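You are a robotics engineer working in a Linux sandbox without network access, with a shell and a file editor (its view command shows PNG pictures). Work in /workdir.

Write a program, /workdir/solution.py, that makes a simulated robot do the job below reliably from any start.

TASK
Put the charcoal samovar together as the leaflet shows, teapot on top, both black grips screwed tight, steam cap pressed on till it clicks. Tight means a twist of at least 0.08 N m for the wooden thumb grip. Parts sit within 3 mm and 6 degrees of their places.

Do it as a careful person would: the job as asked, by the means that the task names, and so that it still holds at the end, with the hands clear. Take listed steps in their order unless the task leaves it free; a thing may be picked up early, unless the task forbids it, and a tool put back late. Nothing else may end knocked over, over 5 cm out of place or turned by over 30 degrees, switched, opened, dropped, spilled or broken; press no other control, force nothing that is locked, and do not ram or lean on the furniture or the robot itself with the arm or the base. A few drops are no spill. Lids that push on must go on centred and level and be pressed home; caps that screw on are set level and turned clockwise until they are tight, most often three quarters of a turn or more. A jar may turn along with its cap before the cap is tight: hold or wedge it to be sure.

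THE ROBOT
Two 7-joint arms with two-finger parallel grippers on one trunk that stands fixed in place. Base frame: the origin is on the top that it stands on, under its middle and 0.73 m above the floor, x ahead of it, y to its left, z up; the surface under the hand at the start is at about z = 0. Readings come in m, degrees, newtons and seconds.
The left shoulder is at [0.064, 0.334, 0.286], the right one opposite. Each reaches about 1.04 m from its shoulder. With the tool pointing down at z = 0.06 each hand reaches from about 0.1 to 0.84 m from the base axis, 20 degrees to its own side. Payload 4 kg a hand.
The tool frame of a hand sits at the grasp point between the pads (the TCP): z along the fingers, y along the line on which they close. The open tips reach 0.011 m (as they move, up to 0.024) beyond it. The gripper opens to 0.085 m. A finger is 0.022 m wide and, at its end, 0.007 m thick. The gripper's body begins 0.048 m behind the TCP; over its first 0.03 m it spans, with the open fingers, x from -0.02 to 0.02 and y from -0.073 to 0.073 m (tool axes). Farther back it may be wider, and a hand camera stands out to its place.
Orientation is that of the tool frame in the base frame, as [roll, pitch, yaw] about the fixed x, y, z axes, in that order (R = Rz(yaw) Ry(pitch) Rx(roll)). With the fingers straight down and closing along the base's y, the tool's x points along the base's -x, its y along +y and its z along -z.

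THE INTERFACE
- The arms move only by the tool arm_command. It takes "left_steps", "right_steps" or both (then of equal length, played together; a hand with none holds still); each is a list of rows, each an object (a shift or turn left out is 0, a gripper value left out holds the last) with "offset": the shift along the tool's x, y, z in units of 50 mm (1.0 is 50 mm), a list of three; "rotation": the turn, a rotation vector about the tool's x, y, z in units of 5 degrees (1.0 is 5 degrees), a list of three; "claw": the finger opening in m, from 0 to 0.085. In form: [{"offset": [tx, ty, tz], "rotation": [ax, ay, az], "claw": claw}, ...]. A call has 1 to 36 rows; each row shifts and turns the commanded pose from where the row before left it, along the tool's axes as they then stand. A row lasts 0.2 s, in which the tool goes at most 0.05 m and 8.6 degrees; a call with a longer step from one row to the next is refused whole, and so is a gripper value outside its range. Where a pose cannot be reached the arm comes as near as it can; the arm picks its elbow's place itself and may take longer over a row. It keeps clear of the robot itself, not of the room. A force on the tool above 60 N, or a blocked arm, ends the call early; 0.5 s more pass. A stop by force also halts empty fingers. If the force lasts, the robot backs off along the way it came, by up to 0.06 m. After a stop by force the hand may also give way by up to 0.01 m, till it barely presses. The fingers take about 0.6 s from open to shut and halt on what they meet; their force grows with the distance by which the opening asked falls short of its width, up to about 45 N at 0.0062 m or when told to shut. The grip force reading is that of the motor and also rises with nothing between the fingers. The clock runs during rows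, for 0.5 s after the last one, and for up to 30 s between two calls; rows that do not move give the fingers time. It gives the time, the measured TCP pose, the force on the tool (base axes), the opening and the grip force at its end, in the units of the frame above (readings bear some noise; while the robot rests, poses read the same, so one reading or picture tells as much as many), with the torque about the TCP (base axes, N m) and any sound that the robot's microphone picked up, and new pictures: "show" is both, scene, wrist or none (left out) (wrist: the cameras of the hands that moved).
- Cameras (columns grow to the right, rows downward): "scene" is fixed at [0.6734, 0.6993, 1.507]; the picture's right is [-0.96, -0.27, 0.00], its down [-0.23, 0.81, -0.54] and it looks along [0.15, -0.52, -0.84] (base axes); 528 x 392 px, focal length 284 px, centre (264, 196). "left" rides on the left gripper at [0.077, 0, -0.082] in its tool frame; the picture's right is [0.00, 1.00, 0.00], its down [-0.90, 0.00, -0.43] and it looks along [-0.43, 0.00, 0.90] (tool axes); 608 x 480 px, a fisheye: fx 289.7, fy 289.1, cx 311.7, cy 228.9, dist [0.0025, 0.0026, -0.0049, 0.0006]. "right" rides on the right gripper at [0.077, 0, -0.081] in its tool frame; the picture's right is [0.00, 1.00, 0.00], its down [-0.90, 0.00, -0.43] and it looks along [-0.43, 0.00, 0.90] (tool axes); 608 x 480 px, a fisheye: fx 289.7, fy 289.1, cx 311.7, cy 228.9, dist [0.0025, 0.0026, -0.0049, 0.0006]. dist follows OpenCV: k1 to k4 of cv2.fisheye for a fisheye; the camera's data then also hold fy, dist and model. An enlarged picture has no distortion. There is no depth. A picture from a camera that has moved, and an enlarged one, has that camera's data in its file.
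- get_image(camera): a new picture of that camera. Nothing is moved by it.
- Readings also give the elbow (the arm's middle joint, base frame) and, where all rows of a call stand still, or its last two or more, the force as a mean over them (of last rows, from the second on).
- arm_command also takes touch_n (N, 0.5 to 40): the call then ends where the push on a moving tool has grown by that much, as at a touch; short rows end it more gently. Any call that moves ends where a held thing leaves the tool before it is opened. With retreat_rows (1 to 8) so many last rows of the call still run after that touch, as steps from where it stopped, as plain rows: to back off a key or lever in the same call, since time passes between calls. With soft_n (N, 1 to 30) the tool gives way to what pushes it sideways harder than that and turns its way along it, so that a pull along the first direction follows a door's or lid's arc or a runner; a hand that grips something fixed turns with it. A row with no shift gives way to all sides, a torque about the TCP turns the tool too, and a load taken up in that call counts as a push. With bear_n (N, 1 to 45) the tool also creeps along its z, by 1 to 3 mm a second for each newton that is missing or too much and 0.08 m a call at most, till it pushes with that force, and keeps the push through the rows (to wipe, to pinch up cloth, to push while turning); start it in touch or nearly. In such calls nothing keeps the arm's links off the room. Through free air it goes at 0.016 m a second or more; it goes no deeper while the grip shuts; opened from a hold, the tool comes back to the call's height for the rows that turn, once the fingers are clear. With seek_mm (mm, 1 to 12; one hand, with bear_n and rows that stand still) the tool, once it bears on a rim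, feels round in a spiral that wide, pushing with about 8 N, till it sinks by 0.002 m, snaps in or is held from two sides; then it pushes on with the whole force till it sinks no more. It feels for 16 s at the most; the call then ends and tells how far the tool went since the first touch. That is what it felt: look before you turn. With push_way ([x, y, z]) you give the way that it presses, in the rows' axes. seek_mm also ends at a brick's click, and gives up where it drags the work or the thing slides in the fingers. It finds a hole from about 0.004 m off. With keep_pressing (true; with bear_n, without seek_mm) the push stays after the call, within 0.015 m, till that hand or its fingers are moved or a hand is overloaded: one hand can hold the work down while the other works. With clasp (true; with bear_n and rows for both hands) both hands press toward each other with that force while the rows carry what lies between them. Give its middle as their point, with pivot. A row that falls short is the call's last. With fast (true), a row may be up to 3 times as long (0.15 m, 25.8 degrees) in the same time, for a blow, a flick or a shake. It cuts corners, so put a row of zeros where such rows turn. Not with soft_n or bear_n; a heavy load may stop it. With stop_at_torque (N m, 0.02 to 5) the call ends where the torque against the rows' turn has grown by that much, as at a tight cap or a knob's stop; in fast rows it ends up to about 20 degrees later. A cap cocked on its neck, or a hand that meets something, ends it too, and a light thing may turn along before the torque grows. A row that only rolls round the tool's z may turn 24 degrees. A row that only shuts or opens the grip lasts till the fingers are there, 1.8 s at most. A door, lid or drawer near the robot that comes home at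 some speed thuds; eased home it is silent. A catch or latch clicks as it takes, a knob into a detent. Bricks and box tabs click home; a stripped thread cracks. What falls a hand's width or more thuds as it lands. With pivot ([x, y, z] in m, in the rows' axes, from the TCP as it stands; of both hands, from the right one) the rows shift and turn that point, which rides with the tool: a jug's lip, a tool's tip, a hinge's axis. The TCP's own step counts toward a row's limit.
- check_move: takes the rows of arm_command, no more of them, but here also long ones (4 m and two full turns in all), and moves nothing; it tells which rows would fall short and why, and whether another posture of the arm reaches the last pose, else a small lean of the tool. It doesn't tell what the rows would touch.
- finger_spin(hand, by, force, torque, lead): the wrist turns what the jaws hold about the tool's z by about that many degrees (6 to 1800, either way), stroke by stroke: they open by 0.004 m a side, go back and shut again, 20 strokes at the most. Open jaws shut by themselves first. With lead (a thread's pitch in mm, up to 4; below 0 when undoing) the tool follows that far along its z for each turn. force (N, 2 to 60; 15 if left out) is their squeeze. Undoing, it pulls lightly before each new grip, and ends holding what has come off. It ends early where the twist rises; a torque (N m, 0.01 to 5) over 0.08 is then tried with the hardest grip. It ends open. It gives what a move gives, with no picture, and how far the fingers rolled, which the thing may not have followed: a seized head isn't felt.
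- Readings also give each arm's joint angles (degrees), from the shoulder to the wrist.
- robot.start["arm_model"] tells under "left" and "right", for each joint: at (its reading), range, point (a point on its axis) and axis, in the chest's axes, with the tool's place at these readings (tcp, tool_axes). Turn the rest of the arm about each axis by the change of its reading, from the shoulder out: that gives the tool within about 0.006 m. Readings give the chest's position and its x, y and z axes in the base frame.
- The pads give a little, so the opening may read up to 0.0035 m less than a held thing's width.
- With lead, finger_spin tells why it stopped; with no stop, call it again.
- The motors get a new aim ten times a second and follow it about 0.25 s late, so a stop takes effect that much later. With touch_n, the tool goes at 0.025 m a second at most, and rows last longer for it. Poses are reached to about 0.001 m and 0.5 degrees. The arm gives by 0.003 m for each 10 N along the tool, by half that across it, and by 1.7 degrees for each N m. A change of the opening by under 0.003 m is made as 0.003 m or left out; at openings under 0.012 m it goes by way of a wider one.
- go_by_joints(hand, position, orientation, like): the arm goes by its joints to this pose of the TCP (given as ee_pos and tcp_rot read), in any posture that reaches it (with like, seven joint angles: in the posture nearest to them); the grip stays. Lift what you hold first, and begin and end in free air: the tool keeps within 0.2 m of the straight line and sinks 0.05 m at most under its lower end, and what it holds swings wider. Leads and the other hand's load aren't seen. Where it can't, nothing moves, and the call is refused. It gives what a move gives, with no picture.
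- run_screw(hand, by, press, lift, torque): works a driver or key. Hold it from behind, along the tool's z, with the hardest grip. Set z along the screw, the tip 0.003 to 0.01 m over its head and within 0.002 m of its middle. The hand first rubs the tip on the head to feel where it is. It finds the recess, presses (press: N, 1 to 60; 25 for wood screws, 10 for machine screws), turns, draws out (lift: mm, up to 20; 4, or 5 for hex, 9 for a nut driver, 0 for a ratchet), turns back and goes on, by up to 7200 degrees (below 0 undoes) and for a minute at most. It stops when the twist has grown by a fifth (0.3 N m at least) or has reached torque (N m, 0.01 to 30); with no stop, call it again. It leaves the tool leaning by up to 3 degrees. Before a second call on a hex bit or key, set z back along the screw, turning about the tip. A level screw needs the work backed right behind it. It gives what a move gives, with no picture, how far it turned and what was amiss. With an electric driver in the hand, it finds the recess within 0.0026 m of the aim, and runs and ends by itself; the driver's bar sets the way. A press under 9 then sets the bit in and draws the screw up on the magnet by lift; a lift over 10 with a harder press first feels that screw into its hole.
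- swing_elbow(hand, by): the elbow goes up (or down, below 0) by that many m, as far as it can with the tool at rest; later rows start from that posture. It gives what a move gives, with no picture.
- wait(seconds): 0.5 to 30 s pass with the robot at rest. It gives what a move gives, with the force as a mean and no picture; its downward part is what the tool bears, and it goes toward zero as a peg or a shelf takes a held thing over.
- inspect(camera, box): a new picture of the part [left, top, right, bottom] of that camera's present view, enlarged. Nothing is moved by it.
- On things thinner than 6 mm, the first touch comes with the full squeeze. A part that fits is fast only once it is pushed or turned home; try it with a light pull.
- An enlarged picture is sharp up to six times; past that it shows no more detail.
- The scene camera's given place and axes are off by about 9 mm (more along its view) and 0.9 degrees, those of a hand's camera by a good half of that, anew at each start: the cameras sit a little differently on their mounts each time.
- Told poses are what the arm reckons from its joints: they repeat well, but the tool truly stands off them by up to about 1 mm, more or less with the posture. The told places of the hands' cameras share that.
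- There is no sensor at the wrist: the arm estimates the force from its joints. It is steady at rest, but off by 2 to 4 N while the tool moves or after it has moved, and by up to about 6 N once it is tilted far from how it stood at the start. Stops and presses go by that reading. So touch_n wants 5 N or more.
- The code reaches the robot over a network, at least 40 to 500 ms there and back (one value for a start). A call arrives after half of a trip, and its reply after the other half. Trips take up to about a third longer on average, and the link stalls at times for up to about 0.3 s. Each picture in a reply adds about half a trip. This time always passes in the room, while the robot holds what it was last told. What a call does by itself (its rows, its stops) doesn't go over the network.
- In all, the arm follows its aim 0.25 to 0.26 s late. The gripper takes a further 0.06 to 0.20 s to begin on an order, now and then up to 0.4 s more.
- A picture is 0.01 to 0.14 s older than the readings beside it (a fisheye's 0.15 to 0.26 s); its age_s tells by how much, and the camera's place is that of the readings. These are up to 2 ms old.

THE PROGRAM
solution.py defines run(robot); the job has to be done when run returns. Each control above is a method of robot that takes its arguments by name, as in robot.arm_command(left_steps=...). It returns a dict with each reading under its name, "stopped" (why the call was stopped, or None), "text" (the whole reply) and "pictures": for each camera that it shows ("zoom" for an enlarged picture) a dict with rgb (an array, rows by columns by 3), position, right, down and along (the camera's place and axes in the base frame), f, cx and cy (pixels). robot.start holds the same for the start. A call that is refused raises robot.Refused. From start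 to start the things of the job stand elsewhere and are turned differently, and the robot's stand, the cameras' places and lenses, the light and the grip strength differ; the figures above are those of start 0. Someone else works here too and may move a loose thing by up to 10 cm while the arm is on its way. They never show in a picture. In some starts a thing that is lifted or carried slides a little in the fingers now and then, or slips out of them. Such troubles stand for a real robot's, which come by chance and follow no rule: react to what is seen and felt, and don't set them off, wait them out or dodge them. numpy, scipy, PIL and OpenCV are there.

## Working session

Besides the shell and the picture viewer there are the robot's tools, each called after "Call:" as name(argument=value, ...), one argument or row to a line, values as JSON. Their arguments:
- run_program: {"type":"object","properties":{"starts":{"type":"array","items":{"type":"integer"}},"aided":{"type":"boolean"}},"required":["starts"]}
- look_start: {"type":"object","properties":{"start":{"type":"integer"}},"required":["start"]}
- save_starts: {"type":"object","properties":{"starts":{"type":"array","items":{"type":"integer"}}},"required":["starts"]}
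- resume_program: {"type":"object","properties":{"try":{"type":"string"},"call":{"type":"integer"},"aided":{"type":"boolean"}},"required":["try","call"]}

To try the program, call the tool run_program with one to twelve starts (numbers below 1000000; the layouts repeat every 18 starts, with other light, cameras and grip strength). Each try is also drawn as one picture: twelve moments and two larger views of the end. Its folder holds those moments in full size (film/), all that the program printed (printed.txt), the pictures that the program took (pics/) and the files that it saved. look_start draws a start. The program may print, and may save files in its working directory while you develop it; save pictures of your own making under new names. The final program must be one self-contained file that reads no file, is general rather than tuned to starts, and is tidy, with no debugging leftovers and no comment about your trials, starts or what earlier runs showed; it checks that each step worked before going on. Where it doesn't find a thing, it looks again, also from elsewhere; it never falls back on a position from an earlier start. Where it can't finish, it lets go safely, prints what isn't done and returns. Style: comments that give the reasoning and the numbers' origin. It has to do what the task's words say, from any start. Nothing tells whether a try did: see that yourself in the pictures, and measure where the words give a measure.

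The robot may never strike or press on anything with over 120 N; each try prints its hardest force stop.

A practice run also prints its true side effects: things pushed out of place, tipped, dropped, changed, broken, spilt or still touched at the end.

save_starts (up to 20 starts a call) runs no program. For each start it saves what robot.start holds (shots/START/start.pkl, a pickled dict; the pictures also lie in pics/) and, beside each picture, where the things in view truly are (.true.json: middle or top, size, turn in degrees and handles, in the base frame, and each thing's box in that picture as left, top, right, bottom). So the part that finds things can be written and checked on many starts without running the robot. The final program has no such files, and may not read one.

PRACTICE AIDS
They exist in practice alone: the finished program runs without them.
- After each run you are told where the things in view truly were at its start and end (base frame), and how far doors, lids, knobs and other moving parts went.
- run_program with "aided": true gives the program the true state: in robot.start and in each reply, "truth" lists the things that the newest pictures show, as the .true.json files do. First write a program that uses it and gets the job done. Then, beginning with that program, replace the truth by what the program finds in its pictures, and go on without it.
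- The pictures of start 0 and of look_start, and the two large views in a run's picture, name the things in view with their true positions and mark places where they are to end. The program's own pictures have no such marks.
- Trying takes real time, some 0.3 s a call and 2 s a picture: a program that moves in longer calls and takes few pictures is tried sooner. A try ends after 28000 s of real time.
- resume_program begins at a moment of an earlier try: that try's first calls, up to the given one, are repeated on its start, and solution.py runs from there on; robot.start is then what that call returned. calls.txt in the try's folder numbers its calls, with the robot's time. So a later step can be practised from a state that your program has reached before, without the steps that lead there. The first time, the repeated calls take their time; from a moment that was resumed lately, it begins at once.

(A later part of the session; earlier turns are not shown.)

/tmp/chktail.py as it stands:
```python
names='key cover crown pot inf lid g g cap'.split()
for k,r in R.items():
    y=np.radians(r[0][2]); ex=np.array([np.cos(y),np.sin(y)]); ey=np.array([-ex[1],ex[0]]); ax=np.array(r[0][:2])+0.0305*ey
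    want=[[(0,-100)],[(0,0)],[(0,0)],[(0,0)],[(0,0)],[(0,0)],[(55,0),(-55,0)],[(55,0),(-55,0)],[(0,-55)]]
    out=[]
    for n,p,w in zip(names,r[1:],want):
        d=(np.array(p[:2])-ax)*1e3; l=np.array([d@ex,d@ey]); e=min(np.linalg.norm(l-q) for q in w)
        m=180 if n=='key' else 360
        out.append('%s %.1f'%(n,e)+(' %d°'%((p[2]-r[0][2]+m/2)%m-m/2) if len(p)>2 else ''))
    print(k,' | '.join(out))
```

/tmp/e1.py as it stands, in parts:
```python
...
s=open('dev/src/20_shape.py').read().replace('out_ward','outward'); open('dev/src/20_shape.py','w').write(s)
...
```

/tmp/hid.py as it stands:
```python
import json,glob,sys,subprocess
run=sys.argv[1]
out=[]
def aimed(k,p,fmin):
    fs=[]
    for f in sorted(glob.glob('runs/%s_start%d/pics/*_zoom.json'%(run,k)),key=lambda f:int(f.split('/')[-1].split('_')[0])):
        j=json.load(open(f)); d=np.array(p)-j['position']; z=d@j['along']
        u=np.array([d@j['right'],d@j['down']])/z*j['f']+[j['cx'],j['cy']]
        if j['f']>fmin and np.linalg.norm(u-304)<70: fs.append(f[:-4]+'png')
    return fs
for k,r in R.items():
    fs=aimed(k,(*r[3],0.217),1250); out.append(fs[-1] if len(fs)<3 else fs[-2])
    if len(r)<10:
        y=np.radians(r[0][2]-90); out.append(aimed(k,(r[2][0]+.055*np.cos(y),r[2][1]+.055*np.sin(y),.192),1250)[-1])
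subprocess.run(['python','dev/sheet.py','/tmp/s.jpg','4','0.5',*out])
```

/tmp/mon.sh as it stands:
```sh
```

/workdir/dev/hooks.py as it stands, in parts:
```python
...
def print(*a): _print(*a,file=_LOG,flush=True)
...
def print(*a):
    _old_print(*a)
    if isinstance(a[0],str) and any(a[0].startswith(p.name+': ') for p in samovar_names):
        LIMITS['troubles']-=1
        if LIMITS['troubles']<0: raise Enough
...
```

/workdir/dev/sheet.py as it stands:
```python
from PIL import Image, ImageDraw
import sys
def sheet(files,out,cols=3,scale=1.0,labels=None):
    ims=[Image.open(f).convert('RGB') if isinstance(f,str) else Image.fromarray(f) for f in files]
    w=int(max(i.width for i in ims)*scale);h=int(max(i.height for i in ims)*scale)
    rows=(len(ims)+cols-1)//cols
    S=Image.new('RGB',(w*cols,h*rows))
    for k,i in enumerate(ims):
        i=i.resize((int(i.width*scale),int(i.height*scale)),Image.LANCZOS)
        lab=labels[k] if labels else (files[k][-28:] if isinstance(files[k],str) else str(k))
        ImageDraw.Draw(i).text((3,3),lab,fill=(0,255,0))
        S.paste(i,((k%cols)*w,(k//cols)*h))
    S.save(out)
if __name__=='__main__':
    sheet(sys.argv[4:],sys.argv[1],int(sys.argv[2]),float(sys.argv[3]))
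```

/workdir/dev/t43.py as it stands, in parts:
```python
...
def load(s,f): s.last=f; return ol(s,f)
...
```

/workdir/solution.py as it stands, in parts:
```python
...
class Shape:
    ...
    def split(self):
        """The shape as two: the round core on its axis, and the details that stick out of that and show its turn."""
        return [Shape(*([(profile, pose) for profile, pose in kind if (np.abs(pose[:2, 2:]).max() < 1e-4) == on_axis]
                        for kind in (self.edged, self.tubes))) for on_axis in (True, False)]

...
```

Call:
run_program(
  starts=[990,991,992,993,994,995,986,50005,120009,360004,720005],
)

```text
start 990: the program ran to its end; ended at 1137 s after 556 calls; force stops 0; side effects: none; picture: runs/072_start990/film.png
truly, at the start (base frame, m): charcoal samovar middle [0.456, -0.103, 0.112], turned 135.0 degrees; tap key middle [0.663, -0.083, 0.042], turned -48.0 degrees; ring cover middle [0.615, -0.321, 0.025], turned -44.0 degrees; chimney damper middle [0.731, -0.213, 0.025], turned -117.0 degrees; teapot crown middle [0.595, 0.001, 0.035], turned -75.0 degrees; brewing teapot middle [0.218, -0.003, 0.045], turned 83.0 degrees; leaf infuser middle [0.187, 0.269, 0.031], turned -49.0 degrees; teapot cover middle [0.367, 0.19, 0.027], turned -37.0 degrees; wooden thumb grip middle [0.617, -0.13, 0.025], turned -60.0 degrees; wooden thumb grip middle [0.7, -0.109, 0.025], turned -17.0 degrees; steam cap middle [0.67, -0.201, 0.021], turned -177.0 degrees; samovar leaflet middle [0.35, -0.463, 0.133], turned 147.0 degrees
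truly, at the end (base frame, m): charcoal samovar middle [0.456, -0.102, 0.112], turned 135.0 degrees; tap key middle [0.504, -0.053, 0.12], turned -45.0 degrees; ring cover middle [0.434, -0.124, 0.184], turned 135.0 degrees; chimney damper middle [0.435, -0.125, 0.217], turned -117.0 degrees; teapot crown middle [0.435, -0.124, 0.22], turned -75.0 degrees; brewing teapot middle [0.435, -0.124, 0.27], turned 135.0 degrees; leaf infuser middle [0.436, -0.124, 0.285], turned -50.0 degrees; teapot cover middle [0.436, -0.124, 0.311], turned -134.0 degrees; wooden thumb grip middle [0.472, -0.163, 0.196], turned -68.0 degrees; wooden thumb grip middle [0.395, -0.085, 0.196], turned -71.0 degrees; steam cap middle [0.473, -0.085, 0.192], turned -178.0 degrees; samovar leaflet middle [0.35, -0.464, 0.133], turned 147.0 degrees
teapot cover: the right arm was stopped (stopped in row 17 (right hand): the held thing left the tool; the commanded pose is now the measured one)
The samovar is put together.

start 991: the program ran to its end; ended at 1146 s after 581 calls; force stops 0; side effects: none; picture: runs/072_start991/film.png
truly, at the start (base frame, m): charcoal samovar middle [0.404, -0.016, 0.112], turned -127.0 degrees; tap key middle [0.714, -0.054, 0.042], turned -102.0 degrees; ring cover middle [0.573, -0.245, 0.025], turned -143.0 degrees; chimney damper middle [0.627, -0.055, 0.025], turned -20.0 degrees; teapot crown middle [0.6, 0.12, 0.035], turned 171.0 degrees; brewing teapot middle [0.29, 0.17, 0.045], turned 30.0 degrees; leaf infuser middle [0.226, 0.398, 0.025], turned -34.0 degrees; teapot cover middle [0.207, 0.28, 0.027], turned 86.0 degrees; wooden thumb grip middle [0.798, -0.317, 0.025], turned -160.0 degrees; wooden thumb grip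 middle [0.764, -0.367, 0.025], turned -82.0 degrees; steam cap middle [0.683, -0.287, 0.021], turned 18.0 degrees; samovar leaflet middle [0.439, -0.441, 0.133], turned 133.0 degrees; samovar board middle [0.494, -0.002, 0.018], turned 132.0 degrees
truly, at the end (base frame, m): charcoal samovar middle [0.404, -0.015, 0.112], turned -127.0 degrees; tap key middle [0.349, 0.027, 0.12], turned -127.0 degrees; ring cover middle [0.43, -0.033, 0.184], turned -127.0 degrees; teapot crown middle [0.43, -0.034, 0.22], turned 164.0 degrees; brewing teapot middle [0.429, -0.034, 0.27], turned -127.0 degrees; leaf infuser middle [0.429, -0.034, 0.285], turned -30.0 degrees; teapot cover middle [0.429, -0.034, 0.311], turned 80.0 degrees; wooden thumb grip middle [0.463, 0.011, 0.196], turned -151.0 degrees; wooden thumb grip middle [0.397, -0.077, 0.196], turned -27.0 degrees; steam cap middle [0.386, 0.0, 0.192], turned 26.0 degrees; samovar leaflet middle [0.439, -0.441, 0.133], turned 133.0 degrees
right thumb grip: the fingers did not close on it
right thumb grip: it is no longer where it was
chimney damper: the right arm was stopped (stopped in row 6 (right hand): the held thing left the tool; the commanded pose is now the measured one)
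brewing teapot: the left arm was stopped (stopped in row 5 (left hand): the held thing left the tool; the commanded pose is now the measured one)
brewing teapot: the left arm was stopped (stopped in row 7 (left hand): the held thing left the tool; the commanded pose is now the measured one)
The samovar is put together.

start 992: the program ran to its end; ended at 913 s after 501 calls; force stops 0; side effects: none; picture: runs/072_start992/film.png
truly, at the start (base frame, m): charcoal samovar middle [0.481, -0.018, 0.112], turned -135.0 degrees; tap key middle [0.711, -0.121, 0.042], turned 109.0 degrees; ring cover middle [0.583, -0.26, 0.025], turned -161.0 degrees; chimney damper middle [0.777, -0.362, 0.025], turned 165.0 degrees; teapot crown middle [0.143, 0.205, 0.035], turned -70.0 degrees; brewing teapot middle [0.211, 0.063, 0.045], turned -131.0 degrees; leaf infuser middle [0.302, -0.073, 0.031], turned 59.0 degrees; teapot cover middle [0.417, 0.252, 0.021], turned -149.0 degrees; wooden thumb grip middle [0.747, -0.202, 0.025], turned 49.0 degrees; wooden thumb grip middle [0.672, -0.06, 0.025], turned -69.0 degrees; steam cap middle [0.621, -0.471, 0.009], turned -144.0 degrees; samovar leaflet middle [0.378, -0.471, 0.133], turned 145.0 degrees; samovar board middle [0.456, -0.039, 0.018], turned 135.0 degrees
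truly, at the end (base frame, m): charcoal samovar middle [0.481, -0.018, 0.112], turned -135.0 degrees; tap key middle [0.432, 0.031, 0.12], turned -135.0 degrees; ring cover middle [0.502, -0.039, 0.184], turned -135.0 degrees; teapot crown middle [0.503, -0.04, 0.22], turned -68.0 degrees; brewing teapot middle [0.503, -0.04, 0.27], turned -135.0 degrees; leaf infuser middle [0.502, -0.04, 0.285], turned 60.0 degrees; teapot cover middle [0.503, -0.04, 0.311], turned -158.0 degrees; wooden thumb grip middle [0.541, 0.0, 0.196], turned 49.0 degrees; wooden thumb grip middle [0.464, -0.078, 0.196], turned -68.0 degrees; steam cap middle [0.463, 0.0, 0.192], turned 70.0 degrees; samovar leaflet middle [0.378, -0.471, 0.133], turned 145.0 degrees
The samovar is put together.

start 993: the program ran to its end; ended at 1145 s after 585 calls; force stops 0; side effects: none; picture: runs/072_start993/film.png
truly, at the start (base frame, m): charcoal samovar middle [0.429, -0.048, 0.112], turned 137.0 degrees; tap key middle [0.608, -0.376, 0.02], turned -47.0 degrees; ring cover middle [0.587, -0.196, 0.025], turned -115.0 degrees; chimney damper middle [0.742, -0.085, 0.025], turned 149.0 degrees; teapot crown middle [0.283, 0.351, 0.035], turned 149.0 degrees; brewing teapot middle [0.231, 0.061, 0.045], turned -156.0 degrees; leaf infuser middle [0.353, 0.237, 0.031], turned -33.0 degrees; teapot cover middle [0.519, 0.13, 0.027], turned -144.0 degrees; wooden thumb grip middle [0.759, -0.239, 0.025], turned 63.0 degrees; wooden thumb grip middle [0.844, -0.209, 0.025], turned -109.0 degrees; steam cap middle [0.455, -0.292, 0.01], turned 59.0 degrees; samovar board middle [0.453, -0.024, 0.018], turned 137.0 degrees; samovar leaflet middle [0.485, -0.484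, 0.133], turned 131.0 degrees
truly, at the end (base frame, m): charcoal samovar middle [0.429, -0.048, 0.112], turned 137.0 degrees; tap key middle [0.477, 0.002, 0.12], turned -43.0 degrees; ring cover middle [0.408, -0.071, 0.184], turned 137.0 degrees; teapot crown middle [0.408, -0.07, 0.22], turned 149.0 degrees; brewing teapot middle [0.407, -0.07, 0.27], turned 137.0 degrees; leaf infuser middle [0.408, -0.07, 0.285], turned -39.0 degrees; teapot cover middle [0.409, -0.071, 0.311], turned -145.0 degrees; wooden thumb grip middle [0.367, -0.034, 0.196], turned 5.0 degrees; wooden thumb grip middle [0.448, -0.109, 0.196], turned -138.0 degrees; steam cap middle [0.445, -0.031, 0.192], turned -152.0 degrees; samovar leaflet middle [0.485, -0.484, 0.133], turned 131.0 degrees
leaf infuser: the fingers did not close on it
leaf infuser: it is no longer where it was
The samovar is put together.

start 994: the program ran to its end; ended at 1001 s after 512 calls; force stops 0; side effects: none; picture: runs/072_start994/film.png
truly, at the start (base frame, m): charcoal samovar middle [0.453, -0.07, 0.112], turned -139.0 degrees; tap key middle [0.512, 0.072, 0.042], turned 117.0 degrees; ring cover middle [0.592, -0.248, 0.025], turned 56.0 degrees; chimney damper middle [0.518, -0.356, 0.019], turned 28.0 degrees; teapot crown middle [0.353, 0.093, 0.035], turned 92.0 degrees; brewing teapot middle [0.188, 0.034, 0.045], turned 156.0 degrees; leaf infuser middle [0.426, 0.227, 0.025], turned 77.0 degrees; teapot cover middle [0.138, 0.268, 0.027], turned -132.0 degrees; wooden thumb grip middle [0.672, -0.342, 0.025], turned 87.0 degrees; wooden thumb grip middle [0.674, -0.05, 0.025], turned -107.0 degrees; steam cap middle [0.594, -0.404, 0.021], turned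 -132.0 degrees; samovar board middle [0.439, -0.036, 0.018], turned 136.0 degrees; samovar leaflet middle [0.437, -0.487, 0.133], turned 139.0 degrees
truly, at the end (base frame, m): charcoal samovar middle [0.453, -0.069, 0.112], turned -139.0 degrees; tap key middle [0.408, -0.017, 0.12], turned 41.0 degrees; ring cover middle [0.472, -0.093, 0.184], turned -139.0 degrees; teapot crown middle [0.473, -0.093, 0.22], turned 88.0 degrees; brewing teapot middle [0.474, -0.093, 0.27], turned -139.0 degrees; leaf infuser middle [0.474, -0.093, 0.285], turned 2.0 degrees; teapot cover middle [0.474, -0.092, 0.311], turned -135.0 degrees; wooden thumb grip middle [0.514, -0.058, 0.196], turned 173.0 degrees; wooden thumb grip middle [0.431, -0.129, 0.196], turned -97.0 degrees; steam cap middle [0.437, -0.052, 0.192], turned -122.0 degrees; samovar leaflet middle [0.437, -0.487, 0.133], turned 139.0 degrees
brewing teapot: it is not seen in the fingers
The samovar is put together.

start 995: the program ran to its end; ended at 973 s after 465 calls; force stops 0; side effects: none; picture: runs/072_start995/film.png
truly, at the start (base frame, m): charcoal samovar middle [0.525, -0.004, 0.112], turned 132.0 degrees; tap key middle [0.573, -0.276, 0.042], turned 136.0 degrees; ring cover middle [0.757, -0.18, 0.025], turned 7.0 degrees; chimney damper middle [0.625, -0.345, 0.025], turned 121.0 degrees; teapot crown middle [0.415, 0.104, 0.035], turned -53.0 degrees; brewing teapot middle [0.28, 0.141, 0.045], turned 74.0 degrees; leaf infuser middle [0.391, 0.25, 0.031], turned -135.0 degrees; teapot cover middle [0.165, 0.294, 0.027], turned -165.0 degrees; wooden thumb grip middle [0.699, -0.426, 0.025], turned 165.0 degrees; wooden thumb grip middle [0.433, -0.332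, 0.011], turned 93.0 degrees; steam cap middle [0.771, -0.361, 0.021], turned 58.0 degrees; samovar leaflet middle [0.415, -0.548, 0.133], turned 148.0 degrees; samovar board middle [0.464, -0.033, 0.018], turned 134.0 degrees
truly, at the end (base frame, m): charcoal samovar middle [0.525, -0.004, 0.112], turned 132.0 degrees; tap key middle [0.577, 0.043, 0.12], turned 133.0 degrees; ring cover middle [0.503, -0.024, 0.184], turned 132.0 degrees; chimney damper middle [0.503, -0.024, 0.217], turned 116.0 degrees; teapot crown middle [0.503, -0.024, 0.22], turned -58.0 degrees; brewing teapot middle [0.504, -0.024, 0.27], turned 133.0 degrees; leaf infuser middle [0.504, -0.023, 0.285], turned -140.0 degrees; teapot cover middle [0.503, -0.023, 0.311], turned 147.0 degrees; wooden thumb grip middle [0.54, -0.065, 0.196], turned 170.0 degrees; wooden thumb grip middle [0.466, 0.017, 0.196], turned 40.0 degrees; steam cap middle [0.544, 0.013, 0.192], turned 55.0 degrees; samovar leaflet middle [0.415, -0.548, 0.133], turned 148.0 degrees
The samovar is put together.

start 986: the simulator could not run this start; take another

start 50005: the program ran to its end; ended at 979 s after 509 calls; force stops 0; side effects: none; picture: runs/072_start50005/film.png
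truly, at the start (base frame, m): charcoal samovar middle [0.404, -0.016, 0.112], turned -127.0 degrees; tap key middle [0.714, -0.054, 0.042], turned -103.0 degrees; ring cover middle [0.573, -0.245, 0.025], turned -143.0 degrees; chimney damper middle [0.627, -0.055, 0.025], turned -20.0 degrees; teapot crown middle [0.6, 0.119, 0.035], turned 171.0 degrees; brewing teapot middle [0.29, 0.169, 0.045], turned 30.0 degrees; leaf infuser middle [0.226, 0.398, 0.025], turned -34.0 degrees; teapot cover middle [0.207, 0.28, 0.027], turned 86.0 degrees; wooden thumb grip middle [0.798, -0.317, 0.025], turned -160.0 degrees; wooden thumb grip middle [0.764, -0.367, 0.025], turned -83.0 degrees; steam cap middle [0.683, -0.287, 0.021], turned 18.0 degrees; samovar leaflet middle [0.439, -0.441, 0.133], turned 133.0 degrees; samovar board middle [0.494, -0.002, 0.018], turned 132.0 degrees
truly, at the end (base frame, m): charcoal samovar middle [0.404, -0.016, 0.112], turned -127.0 degrees; tap key middle [0.349, 0.026, 0.12], turned -126.0 degrees; ring cover middle [0.428, -0.034, 0.184], turned -127.0 degrees; teapot crown middle [0.429, -0.035, 0.22], turned 164.0 degrees; brewing teapot middle [0.43, -0.034, 0.27], turned -127.0 degrees; leaf infuser middle [0.431, -0.034, 0.285], turned -52.0 degrees; teapot cover middle [0.431, -0.034, 0.311], turned 79.0 degrees; wooden thumb grip middle [0.395, -0.077, 0.196], turned -138.0 degrees; wooden thumb grip middle [0.462, 0.01, 0.196], turned -90.0 degrees; steam cap middle [0.385, 0.0, 0.192], turned 26.0 degrees; samovar leaflet middle [0.439, -0.441, 0.133], turned 133.0 degrees
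The samovar is put together.

start 120009: the program ran to its end; ended at 988 s after 521 calls; force stops 0; side effects: none; picture: runs/072_start120009/film.png
truly, at the start (base frame, m): charcoal samovar middle [0.429, -0.048, 0.112], turned 137.0 degrees; tap key middle [0.608, -0.376, 0.02], turned -47.0 degrees; ring cover middle [0.587, -0.196, 0.025], turned -115.0 degrees; chimney damper middle [0.742, -0.085, 0.025], turned 149.0 degrees; teapot crown middle [0.283, 0.351, 0.035], turned 149.0 degrees; brewing teapot middle [0.231, 0.061, 0.045], turned -156.0 degrees; leaf infuser middle [0.353, 0.237, 0.031], turned -33.0 degrees; teapot cover middle [0.519, 0.13, 0.027], turned -144.0 degrees; wooden thumb grip middle [0.759, -0.239, 0.025], turned 63.0 degrees; wooden thumb grip middle [0.844, -0.209, 0.025], turned -109.0 degrees; steam cap middle [0.455, -0.292, 0.01], turned 59.0 degrees; samovar board middle [0.453, -0.024, 0.018], turned 137.0 degrees
truly, at the end (base frame, m): charcoal samovar middle [0.429, -0.048, 0.112], turned 137.0 degrees; tap key middle [0.477, 0.002, 0.12], turned -43.0 degrees; ring cover middle [0.409, -0.07, 0.184], turned 137.0 degrees; chimney damper middle [0.408, -0.071, 0.217], turned 150.0 degrees; teapot crown middle [0.408, -0.07, 0.22], turned 152.0 degrees; brewing teapot middle [0.408, -0.071, 0.27], turned 137.0 degrees; leaf infuser middle [0.408, -0.07, 0.285], turned -30.0 degrees; teapot cover middle [0.408, -0.07, 0.311], turned -144.0 degrees; wooden thumb grip middle [0.369, -0.033, 0.196], turned 110.0 degrees; wooden thumb grip middle [0.449, -0.108, 0.196], turned -123.0 degrees; steam cap middle [0.446, -0.03, 0.192], turned -26.0 degrees; samovar leaflet middle [0.485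, -0.484, 0.133], turned 131.0 degrees
steam cap: the hand cannot bring it to its place as it is held
The samovar is put together.

start 360004: the program ran to its end; ended at 4174 s after 2370 calls; force stops 0; side effects: sv sieve on the floor; picture: runs/072_start360004/film.png
truly, at the start (base frame, m): charcoal samovar middle [0.453, -0.07, 0.112], turned -139.0 degrees; tap key middle [0.512, 0.072, 0.042], turned 117.0 degrees; ring cover middle [0.592, -0.248, 0.025], turned 56.0 degrees; chimney damper middle [0.518, -0.356, 0.019], turned 28.0 degrees; teapot crown middle [0.353, 0.093, 0.035], turned 92.0 degrees; brewing teapot middle [0.188, 0.034, 0.045], turned 156.0 degrees; leaf infuser middle [0.426, 0.227, 0.025], turned 77.0 degrees; teapot cover middle [0.138, 0.268, 0.027], turned -132.0 degrees; wooden thumb grip middle [0.672, -0.342, 0.025], turned 87.0 degrees; wooden thumb grip middle [0.674, -0.05, 0.025], turned -107.0 degrees; steam cap middle [0.594, -0.404, 0.021], turned -132.0 degrees; samovar board middle [0.439, -0.036, 0.018], turned 136.0 degrees; samovar leaflet middle [0.437, -0.487, 0.133], turned 139.0 degrees
truly, at the end (base frame, m): charcoal samovar middle [0.453, -0.067, 0.112], turned -139.0 degrees; tap key middle [0.408, -0.016, 0.12], turned 38.0 degrees; ring cover middle [0.474, -0.09, 0.184], turned -139.0 degrees; teapot crown middle [0.474, -0.09, 0.22], turned 73.0 degrees; brewing teapot middle [0.475, -0.09, 0.27], turned -139.0 degrees; leaf infuser middle [0.554, 0.377, -0.707], turned -161.0 degrees; teapot cover middle [0.138, 0.268, 0.027], turned -132.0 degrees; wooden thumb grip middle [0.516, -0.054, 0.196], turned 174.0 degrees; wooden thumb grip middle [0.433, -0.126,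 0.196], turned -94.0 degrees; steam cap middle [0.438, -0.049, 0.192], turned -121.0 degrees; samovar leaflet middle [0.437, -0.487, 0.133], turned 139.0 degrees
teapot crown: the fingers did not close on it
teapot crown: it is no longer where it was
leaf infuser: the left arm was stopped (stopped in row 8 (left hand): the held thing left the tool; the commanded pose is now the measured one)
leaf infuser: it is not found anywhere else, so it is looked for on its seat
leaf infuser: it is not seen on its seat
leaf infuser: it is no longer where it was
leaf infuser: it is not found anywhere else, so it is looked for on its seat
leaf infuser: it is not seen on its seat
leaf infuser: it is not found anywhere else, so it is looked for on its seat
leaf infuser: it is not seen on its seat
leaf infuser: it is not found anywhere else, so it is looked for on its seat
leaf infuser: it is not seen on its seat
leaf infuser: it is not found anywhere else, so it is looked for on its seat
leaf infuser: it is not seen on its seat
leaf infuser: it is not found anywhere else, so it is looked for on its seat
leaf infuser: it is not seen on its seat
leaf infuser: given up
Not done: leaf infuser, teapot cover

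start 720005: the program ran to its end; ended at 1088 s after 563 calls; force stops 0; side effects: none; picture: runs/072_start720005/film.png
truly, at the start (base frame, m): charcoal samovar middle [0.525, -0.004, 0.112], turned 132.0 degrees; tap key middle [0.573, -0.276, 0.042], turned 136.0 degrees; ring cover middle [0.757, -0.18, 0.025], turned 7.0 degrees; chimney damper middle [0.625, -0.345, 0.025], turned 121.0 degrees; teapot crown middle [0.415, 0.104, 0.035], turned -53.0 degrees; brewing teapot middle [0.28, 0.141, 0.045], turned 74.0 degrees; leaf infuser middle [0.391, 0.25, 0.031], turned -135.0 degrees; teapot cover middle [0.165, 0.294, 0.027], turned -165.0 degrees; wooden thumb grip middle [0.699, -0.426, 0.025], turned 165.0 degrees; wooden thumb grip middle [0.433, -0.332, 0.011], turned 93.0 degrees; steam cap middle [0.771, -0.361, 0.021], turned 58.0 degrees; samovar board middle [0.464, -0.033, 0.018], turned 134.0 degrees
truly, at the end (base frame, m): charcoal samovar middle [0.525, -0.002, 0.112], turned 132.0 degrees; tap key middle [0.576, 0.045, 0.12], turned 133.0 degrees; ring cover middle [0.502, -0.023, 0.184], turned 133.0 degrees; chimney damper middle [0.502, -0.023, 0.217], turned 117.0 degrees; teapot crown middle [0.502, -0.023, 0.22], turned -57.0 degrees; brewing teapot middle [0.502, -0.023, 0.27], turned 133.0 degrees; leaf infuser middle [0.504, -0.023, 0.285], turned -138.0 degrees; teapot cover middle [0.504, -0.023, 0.311], turned 147.0 degrees; wooden thumb grip middle [0.54, -0.063, 0.196], turned 164.0 degrees; wooden thumb grip middle [0.465, 0.017, 0.196], turned 30.0 degrees; steam cap middle [0.543, 0.015, 0.192], turned 56.0 degrees; samovar leaflet middle [0.415, -0.548, 0.133], turned 148.0 degrees
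right thumb grip: the right arm was stopped (stopped in row 10 (right hand): the held thing left the tool; the commanded pose is now the measured one)
chimney damper: the right arm was stopped (stopped in row 4 (right hand): the held thing left the tool; the commanded pose is now the measured one)
The samovar is put together.
```

```bash
cd /workdir && cmp solution.py dev/final_071.py
cat > /tmp/chk4.py <<'EOF'
import numpy as np
R={990:[(0.456,-0.102,135),(0.504,-0.053,-45),(0.434,-0.124,135),(0.435,-0.124),(0.435,-0.124,135),(0.436,-0.124),(0.436,-0.124),(0.472,-0.163),(0.395,-0.085),(0.473,-0.085)],
991:[(0.404,-0.015,-127),(0.349,0.027,-127),(0.43,-0.033,-127),(0.43,-0.034),(0.429,-0.034,-127),(0.429,-0.034),(0.429,-0.034),(0.463,0.011),(0.397,-0.077),(0.386,0.0)],
992:[(0.481,-0.018,-135),(0.432,0.031,-135),(0.502,-0.039,-135),(0.503,-0.04),(0.503,-0.04,-135),(0.502,-0.04),(0.503,-0.04),(0.541,0.0),(0.464,-0.078),(0.463,0.0)],
993:[(0.429,-0.048,137),(0.477,0.002,-43),(0.408,-0.071,137),(0.408,-0.07),(0.407,-0.07,137),(0.408,-0.07),(0.409,-0.071),(0.367,-0.034),(0.448,-0.109),(0.445,-0.031)],
994:[(0.453,-0.069,-139),(0.408,-0.017,41),(0.472,-0.093,-139),(0.473,-0.093),(0.474,-0.093,-139),(0.474,-0.093),(0.474,-0.092),(0.514,-0.058),(0.431,-0.129),(0.437,-0.052)],
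995:[(0.525,-0.004,132),(0.577,0.043,133),(0.503,-0.024,132),(0.503,-0.024),(0.504,-0.024,133),(0.504,-0.023),(0.503,-0.023),(0.54,-0.065),(0.466,0.017),(0.544,0.013)],
50005:[(0.404,-0.016,-127),(0.349,0.026,-126),(0.428,-0.034,-127),(0.429,-0.035),(0.43,-0.034,-127),(0.431,-0.034),(0.431,-0.034),(0.395,-0.077),(0.462,0.01),(0.385,0.0)],
120009:[(0.429,-0.048,137),(0.477,0.002,-43),(0.409,-0.07,137),(0.408,-0.07),(0.408,-0.071,137),(0.408,-0.07),(0.408,-0.07),(0.369,-0.033),(0.449,-0.108),(0.446,-0.03)],
720005:[(0.525,-0.002,132),(0.576,0.045,133),(0.502,-0.023,133),(0.502,-0.023),(0.502,-0.023,133),(0.504,-0.023),(0.504,-0.023),(0.54,-0.063),(0.465,0.017),(0.543,0.015)]}
EOF
[ -f /tmp/chktail.py ] || sed -n '/^names=/,$p' /tmp/chk2.py > /tmp/chktail.py; cat /tmp/chk4.py /tmp/chktail.py | python -
python - <<'EOF'
import json,glob
fs=sorted(glob.glob('/workdir/runs/072_start360004/pics/*.json'),key=lambda f:int(f.split('/')[-1].split('_')[0]))
print(len(fs))
for f in fs:
    n=int(f.split('/')[-1].split('_')[0])
    if 430<n<560:
        j=json.load(open(f)); print(f.split('/')[-1],j.get('position'),round(j.get('f',0)))
EOF
```

```text
990 key 1.2 0° | cover 0.6 0° | crown 0.7 | pot 0.7 0° | inf 1.6 | lid 1.6 | g 1.4 | g 0.6 | cap 0.5
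991 key 0.5 0° | cover 1.7 0° | crown 1.8 | pot 0.9 0° | inf 0.9 | lid 0.9 | g 1.6 | g 1.8 | cap 1.6
992 key 0.2 0° | cover 0.8 0° | crown 0.6 | pot 0.6 0° | inf 0.7 | lid 0.6 | g 0.8 | g 0.6 | cap 1.0
993 key 1.0 0° | cover 0.7 0° | crown 0.4 | pot 1.2 0° | inf 0.4 | lid 1.1 | g 1.5 | g 1.3 | cap 1.2
994 key 0.7 0° | cover 1.4 0° | crown 1.0 | pot 1.4 0° | inf 1.4 | lid 1.0 | g 2.1 | g 1.0 | cap 1.5
995 key 0.6 1° | cover 0.8 0° | crown 0.8 | pot 1.7 1° | inf 2.2 | lid 1.6 | g 0.9 | g 0.7 | cap 1.0
50005 key 0.5 1° | cover 0.5 0° | crown 0.9 | pot 1.7 0° | inf 2.7 | lid 2.7 | g 1.3 | g 0.7 | cap 1.4
120009 key 1.0 0° | cover 0.9 0° | crown 0.4 | pot 0.7 0° | inf 0.4 | lid 0.4 | g 1.0 | g 0.6 | cap 0.3
720005 key 0.8 1° | cover 0.7 1° | crown 0.7 | pot 0.7 1° | inf 1.8 | lid 1.8 | g 0.9 | g 1.6 | cap 0.6
1361
433_zoom.json [0.4774, -0.0988, 0.3941] 918
437_zoom.json [0.3935, 0.1594, 0.2077] 854
447_zoom.json [0.4731, -0.1, 0.4256] 373
451_zoom.json [0.3919, 0.1592, 0.2077] 855
454_zoom.json [0.4751, -0.091, 0.443] 408
457_right.json [0.3407, 0.0966, 0.321] 290
458_zoom.json [0.3407, 0.0966, 0.3211] 1164
463_zoom.json [0.3003, 0.0935, 0.2072] 855
469_zoom.json [0.3011, 0.0929, 0.2075] 653
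473_zoom.json [0.4606, -0.0828, 0.3644] 272
474_right.json [0.4606, -0.0828, 0.3644] 290
475_zoom.json [0.4606, -0.0828, 0.3644] 779
478_zoom.json [0.4398, -0.0208, 0.3656] 654
483_zoom.json [0.4394, -0.0211, 0.391] 933
486_zoom.json [0.4722, -0.0953, 0.4029] 814
495_zoom.json [0.1734, 0.0407, 0.1967] 309
500_zoom.json [0.1736, 0.0404, 0.1978] 224
501_left.json [0.1736, 0.0405, 0.1978] 290
504_zoom.json [0.402, 0.0184, 0.4117] 224
505_left.json [0.402, 0.0184, 0.4118] 290
506_zoom.json [0.402, 0.0184, 0.4118] 243
507_left.json [0.402, 0.0184, 0.4118] 290
508_zoom.json [0.402, 0.0184, 0.4117] 312
511_zoom.json [0.4645, -0.1005, 0.3834] 224
512_left.json [0.4645, -0.1005, 0.3833] 290
517_zoom.json [0.4668, -0.0968, 0.424] 332
520_zoom.json [0.5113, -0.0108, 0.472] 496
524_zoom.json [0.5122, 0.3109, 0.158] 885
535_zoom.json [0.4748, -0.0901, 0.438] 395
538_left.json [0.3913, 0.1829, 0.3238] 290
541_left.json [0.1478, 0.1198, 0.3203] 290
544_left.json [0.3489, -0.0739, 0.3226] 290
545_zoom.json [0.3489, -0.0739, 0.3227] 631
548_left.json [0.6591, 0.0102, 0.3141] 290
551_left.json [0.5018, 0.2702, 0.33] 290
552_zoom.json [0.5018, 0.2703, 0.3299] 1341
553_zoom.json [0.5018, 0.2703, 0.33] 1301
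557_left.json [0.2044, 0.4131, 0.3279] 290
```

View /workdir/runs/072_start360004/film.png

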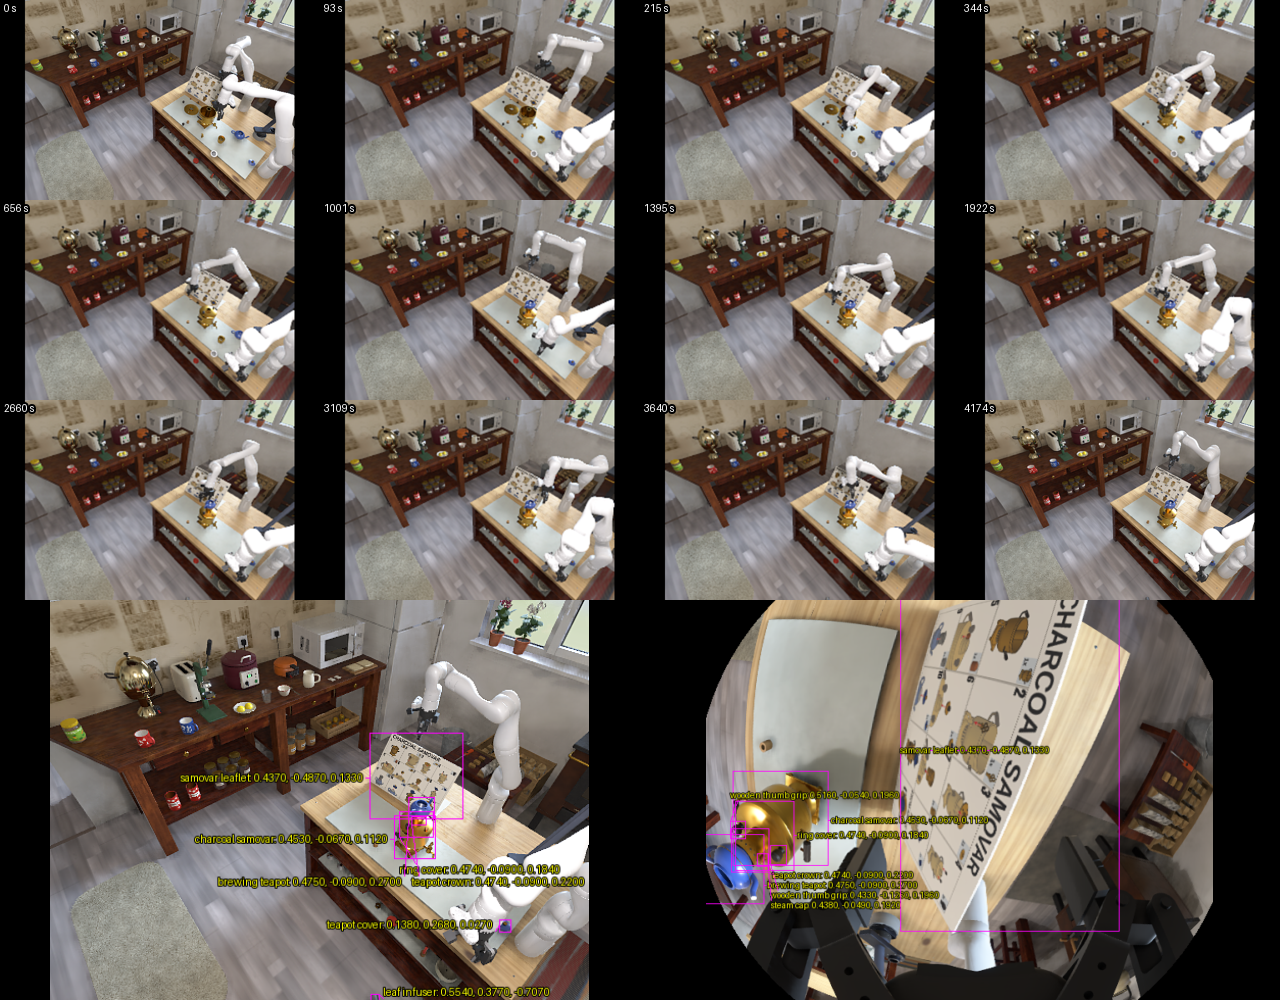

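```bash
cd /workdir && python - <<'EOF'
import json,glob,subprocess
import numpy as np
def pics(run):
    return sorted(glob.glob('runs/%s/pics/*.json'%run),key=lambda f:int(f.split('/')[-1].split('_')[0]))
out=['runs/072_start360004/pics/%s.png'%n for n in('524_zoom','538_left','551_left')]
fs=pics('072_start994')
near=[i for i,f in enumerate(fs) if int(f.split('/')[-1].split('_')[0])>400 and np.linalg.norm(np.array(json.load(open(f))['position'])[:2]-(0.46,0.26))<0.12]
print([(fs[i][-14:],json.load(open(fs[i]))['position']) for i in near])
out+=[fs[i][:-4]+'png' for i in (near[0],near[0]+1,near[0]+2)]
subprocess.run(['python','dev/sheet.py','/tmp/s.jpg','3','0.7',*out])
EOF
cat /tmp/chk4.py /tmp/hid.py | sed "s#/tmp/s.jpg#/tmp/h.jpg#; s#fs=aimed(k,(\*r\[3\],0.217),1250); out.append(fs\[-1\] if len(fs)<3 else fs\[-2\])#fs=aimed(k,(*r[3],0.217),1250); out+=fs[-3:] if k in (991,992,993,994,50005) else []#; s#'4','0.5'#'6','0.35'#" | python - 072; ls -l /tmp/s.jpg /tmp/h.jpg
echo; cat runs/06[1-6]_*/printed.txt runs/07[12]_*/printed.txt | grep "left the tool" | cut -d: -f1 | sort | uniq -c; echo; grep -c "left the tool" runs/07[12]_*/printed.txt | grep -v ":0"; grep -n "not seen in the fingers\|cannot bring" runs/07[12]_*/printed.txt
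```

```text
[('/500_zoom.json', [0.5047, 0.3149, 0.157]), ('/505_zoom.json', [0.5062, 0.3144, 0.1587])]
-rw-r--r-- 1 agent agent 41370 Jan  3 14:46 /tmp/h.jpg
-rw-r--r-- 1 agent agent 96950 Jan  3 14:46 /tmp/s.jpg

      3 brewing teapot
      9 chimney damper
      2 leaf infuser
      3 left thumb grip
      2 right thumb grip
      2 ring cover
      1 steam cap
      2 tap key
      4 teapot cover
      5 teapot crown

runs/071_start985/printed.txt:2
runs/071_start988/printed.txt:1
runs/072_start360004/printed.txt:1
runs/072_start720005/printed.txt:2
runs/072_start990/printed.txt:1
runs/072_start991/printed.txt:3
runs/072_start120009/printed.txt:1:steam cap: the hand cannot bring it to its place as it is held
runs/072_start994/printed.txt:1:brewing teapot: it is not seen in the fingers
```

View /tmp/s.jpg

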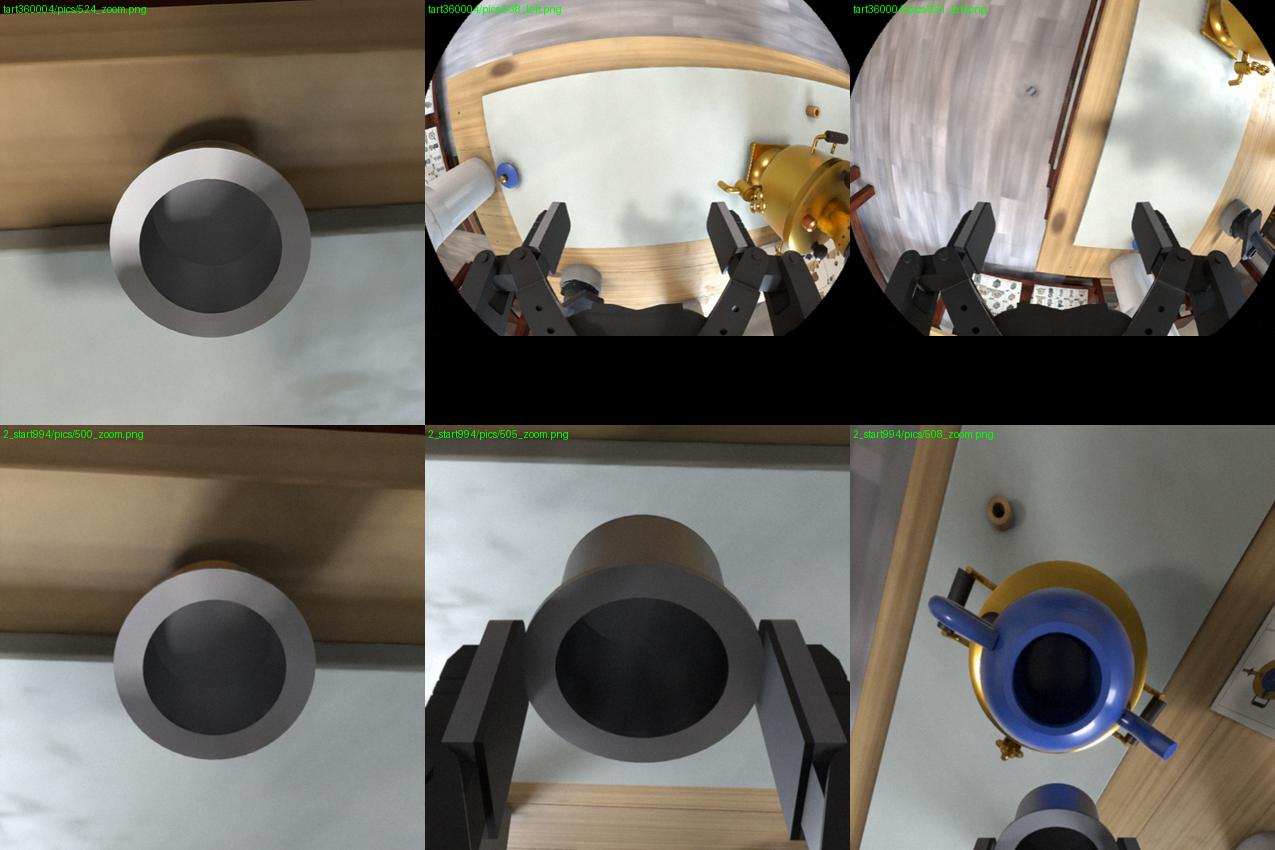

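View /tmp/h.jpg

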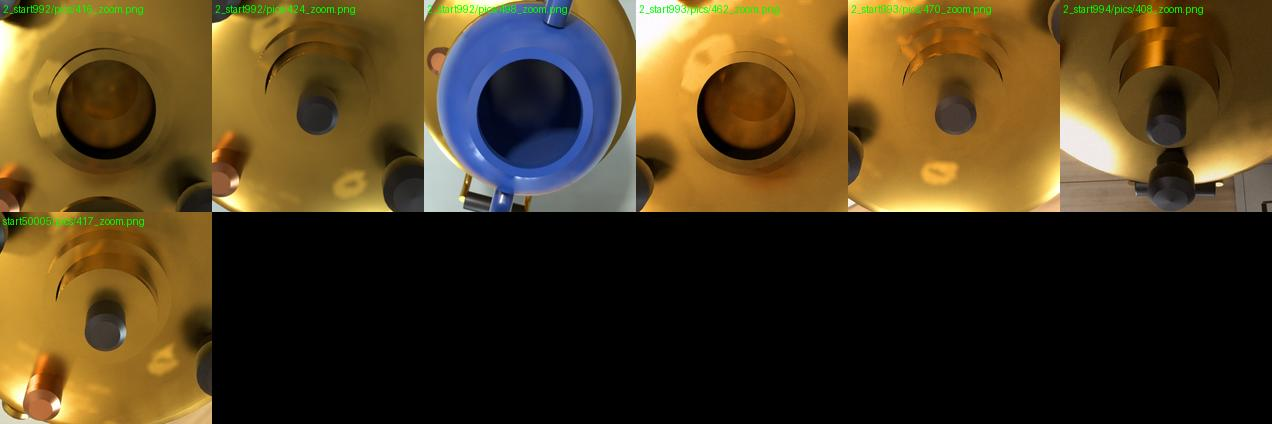

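```bash
cd /workdir && python - <<'EOF'
import json,glob,subprocess
import numpy as np
out=[]
for f in sorted(glob.glob('runs/072_start991/pics/*_zoom.json'),key=lambda f:int(f.split('/')[-1].split('_')[0])):
    j=json.load(open(f)); d=np.array((0.43,-0.034,0.215))-j['position']
    u=np.array([d@j['right'],d@j['down']])/(d@j['along'])*j['f']+[j['cx'],j['cy']]
    if j['f']>800 and np.linalg.norm(u-304)<90: out.append(f[:-4]+'png')
subprocess.run(['python','dev/sheet.py','/tmp/s.jpg','5','0.4',*out[:10]])
EOF
cmp solution.py dev/final_071.py && cmp solution.py runs/072_start991/solution.py && echo "same file as tried"; awk 'length>120' solution.py | wc -l; grep -nE "open\(|pickle|imwrite|truth|TODO|debug|trial|start [0-9]|run [0-9]" solution.py; grep -n "print(" solution.py; pgrep -af "mon.sh|t42"
```

```text
same file as tried
0
2201:        print(f"The {part.name} may be turned by {error / DEG:.0f} degrees.")
2264:                print(f"{name}: {trouble}")
2291:        print(trouble)
2297:            print(trouble)
2299:    print("Not done: " + ", ".join(missing) if missing else "The samovar is put together.")
```

View /tmp/s.jpg

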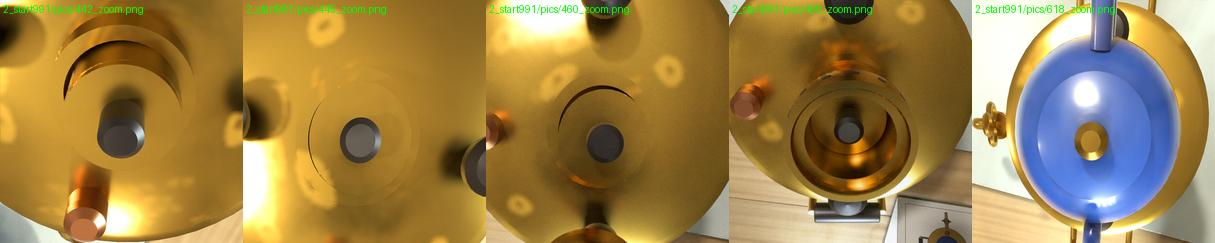

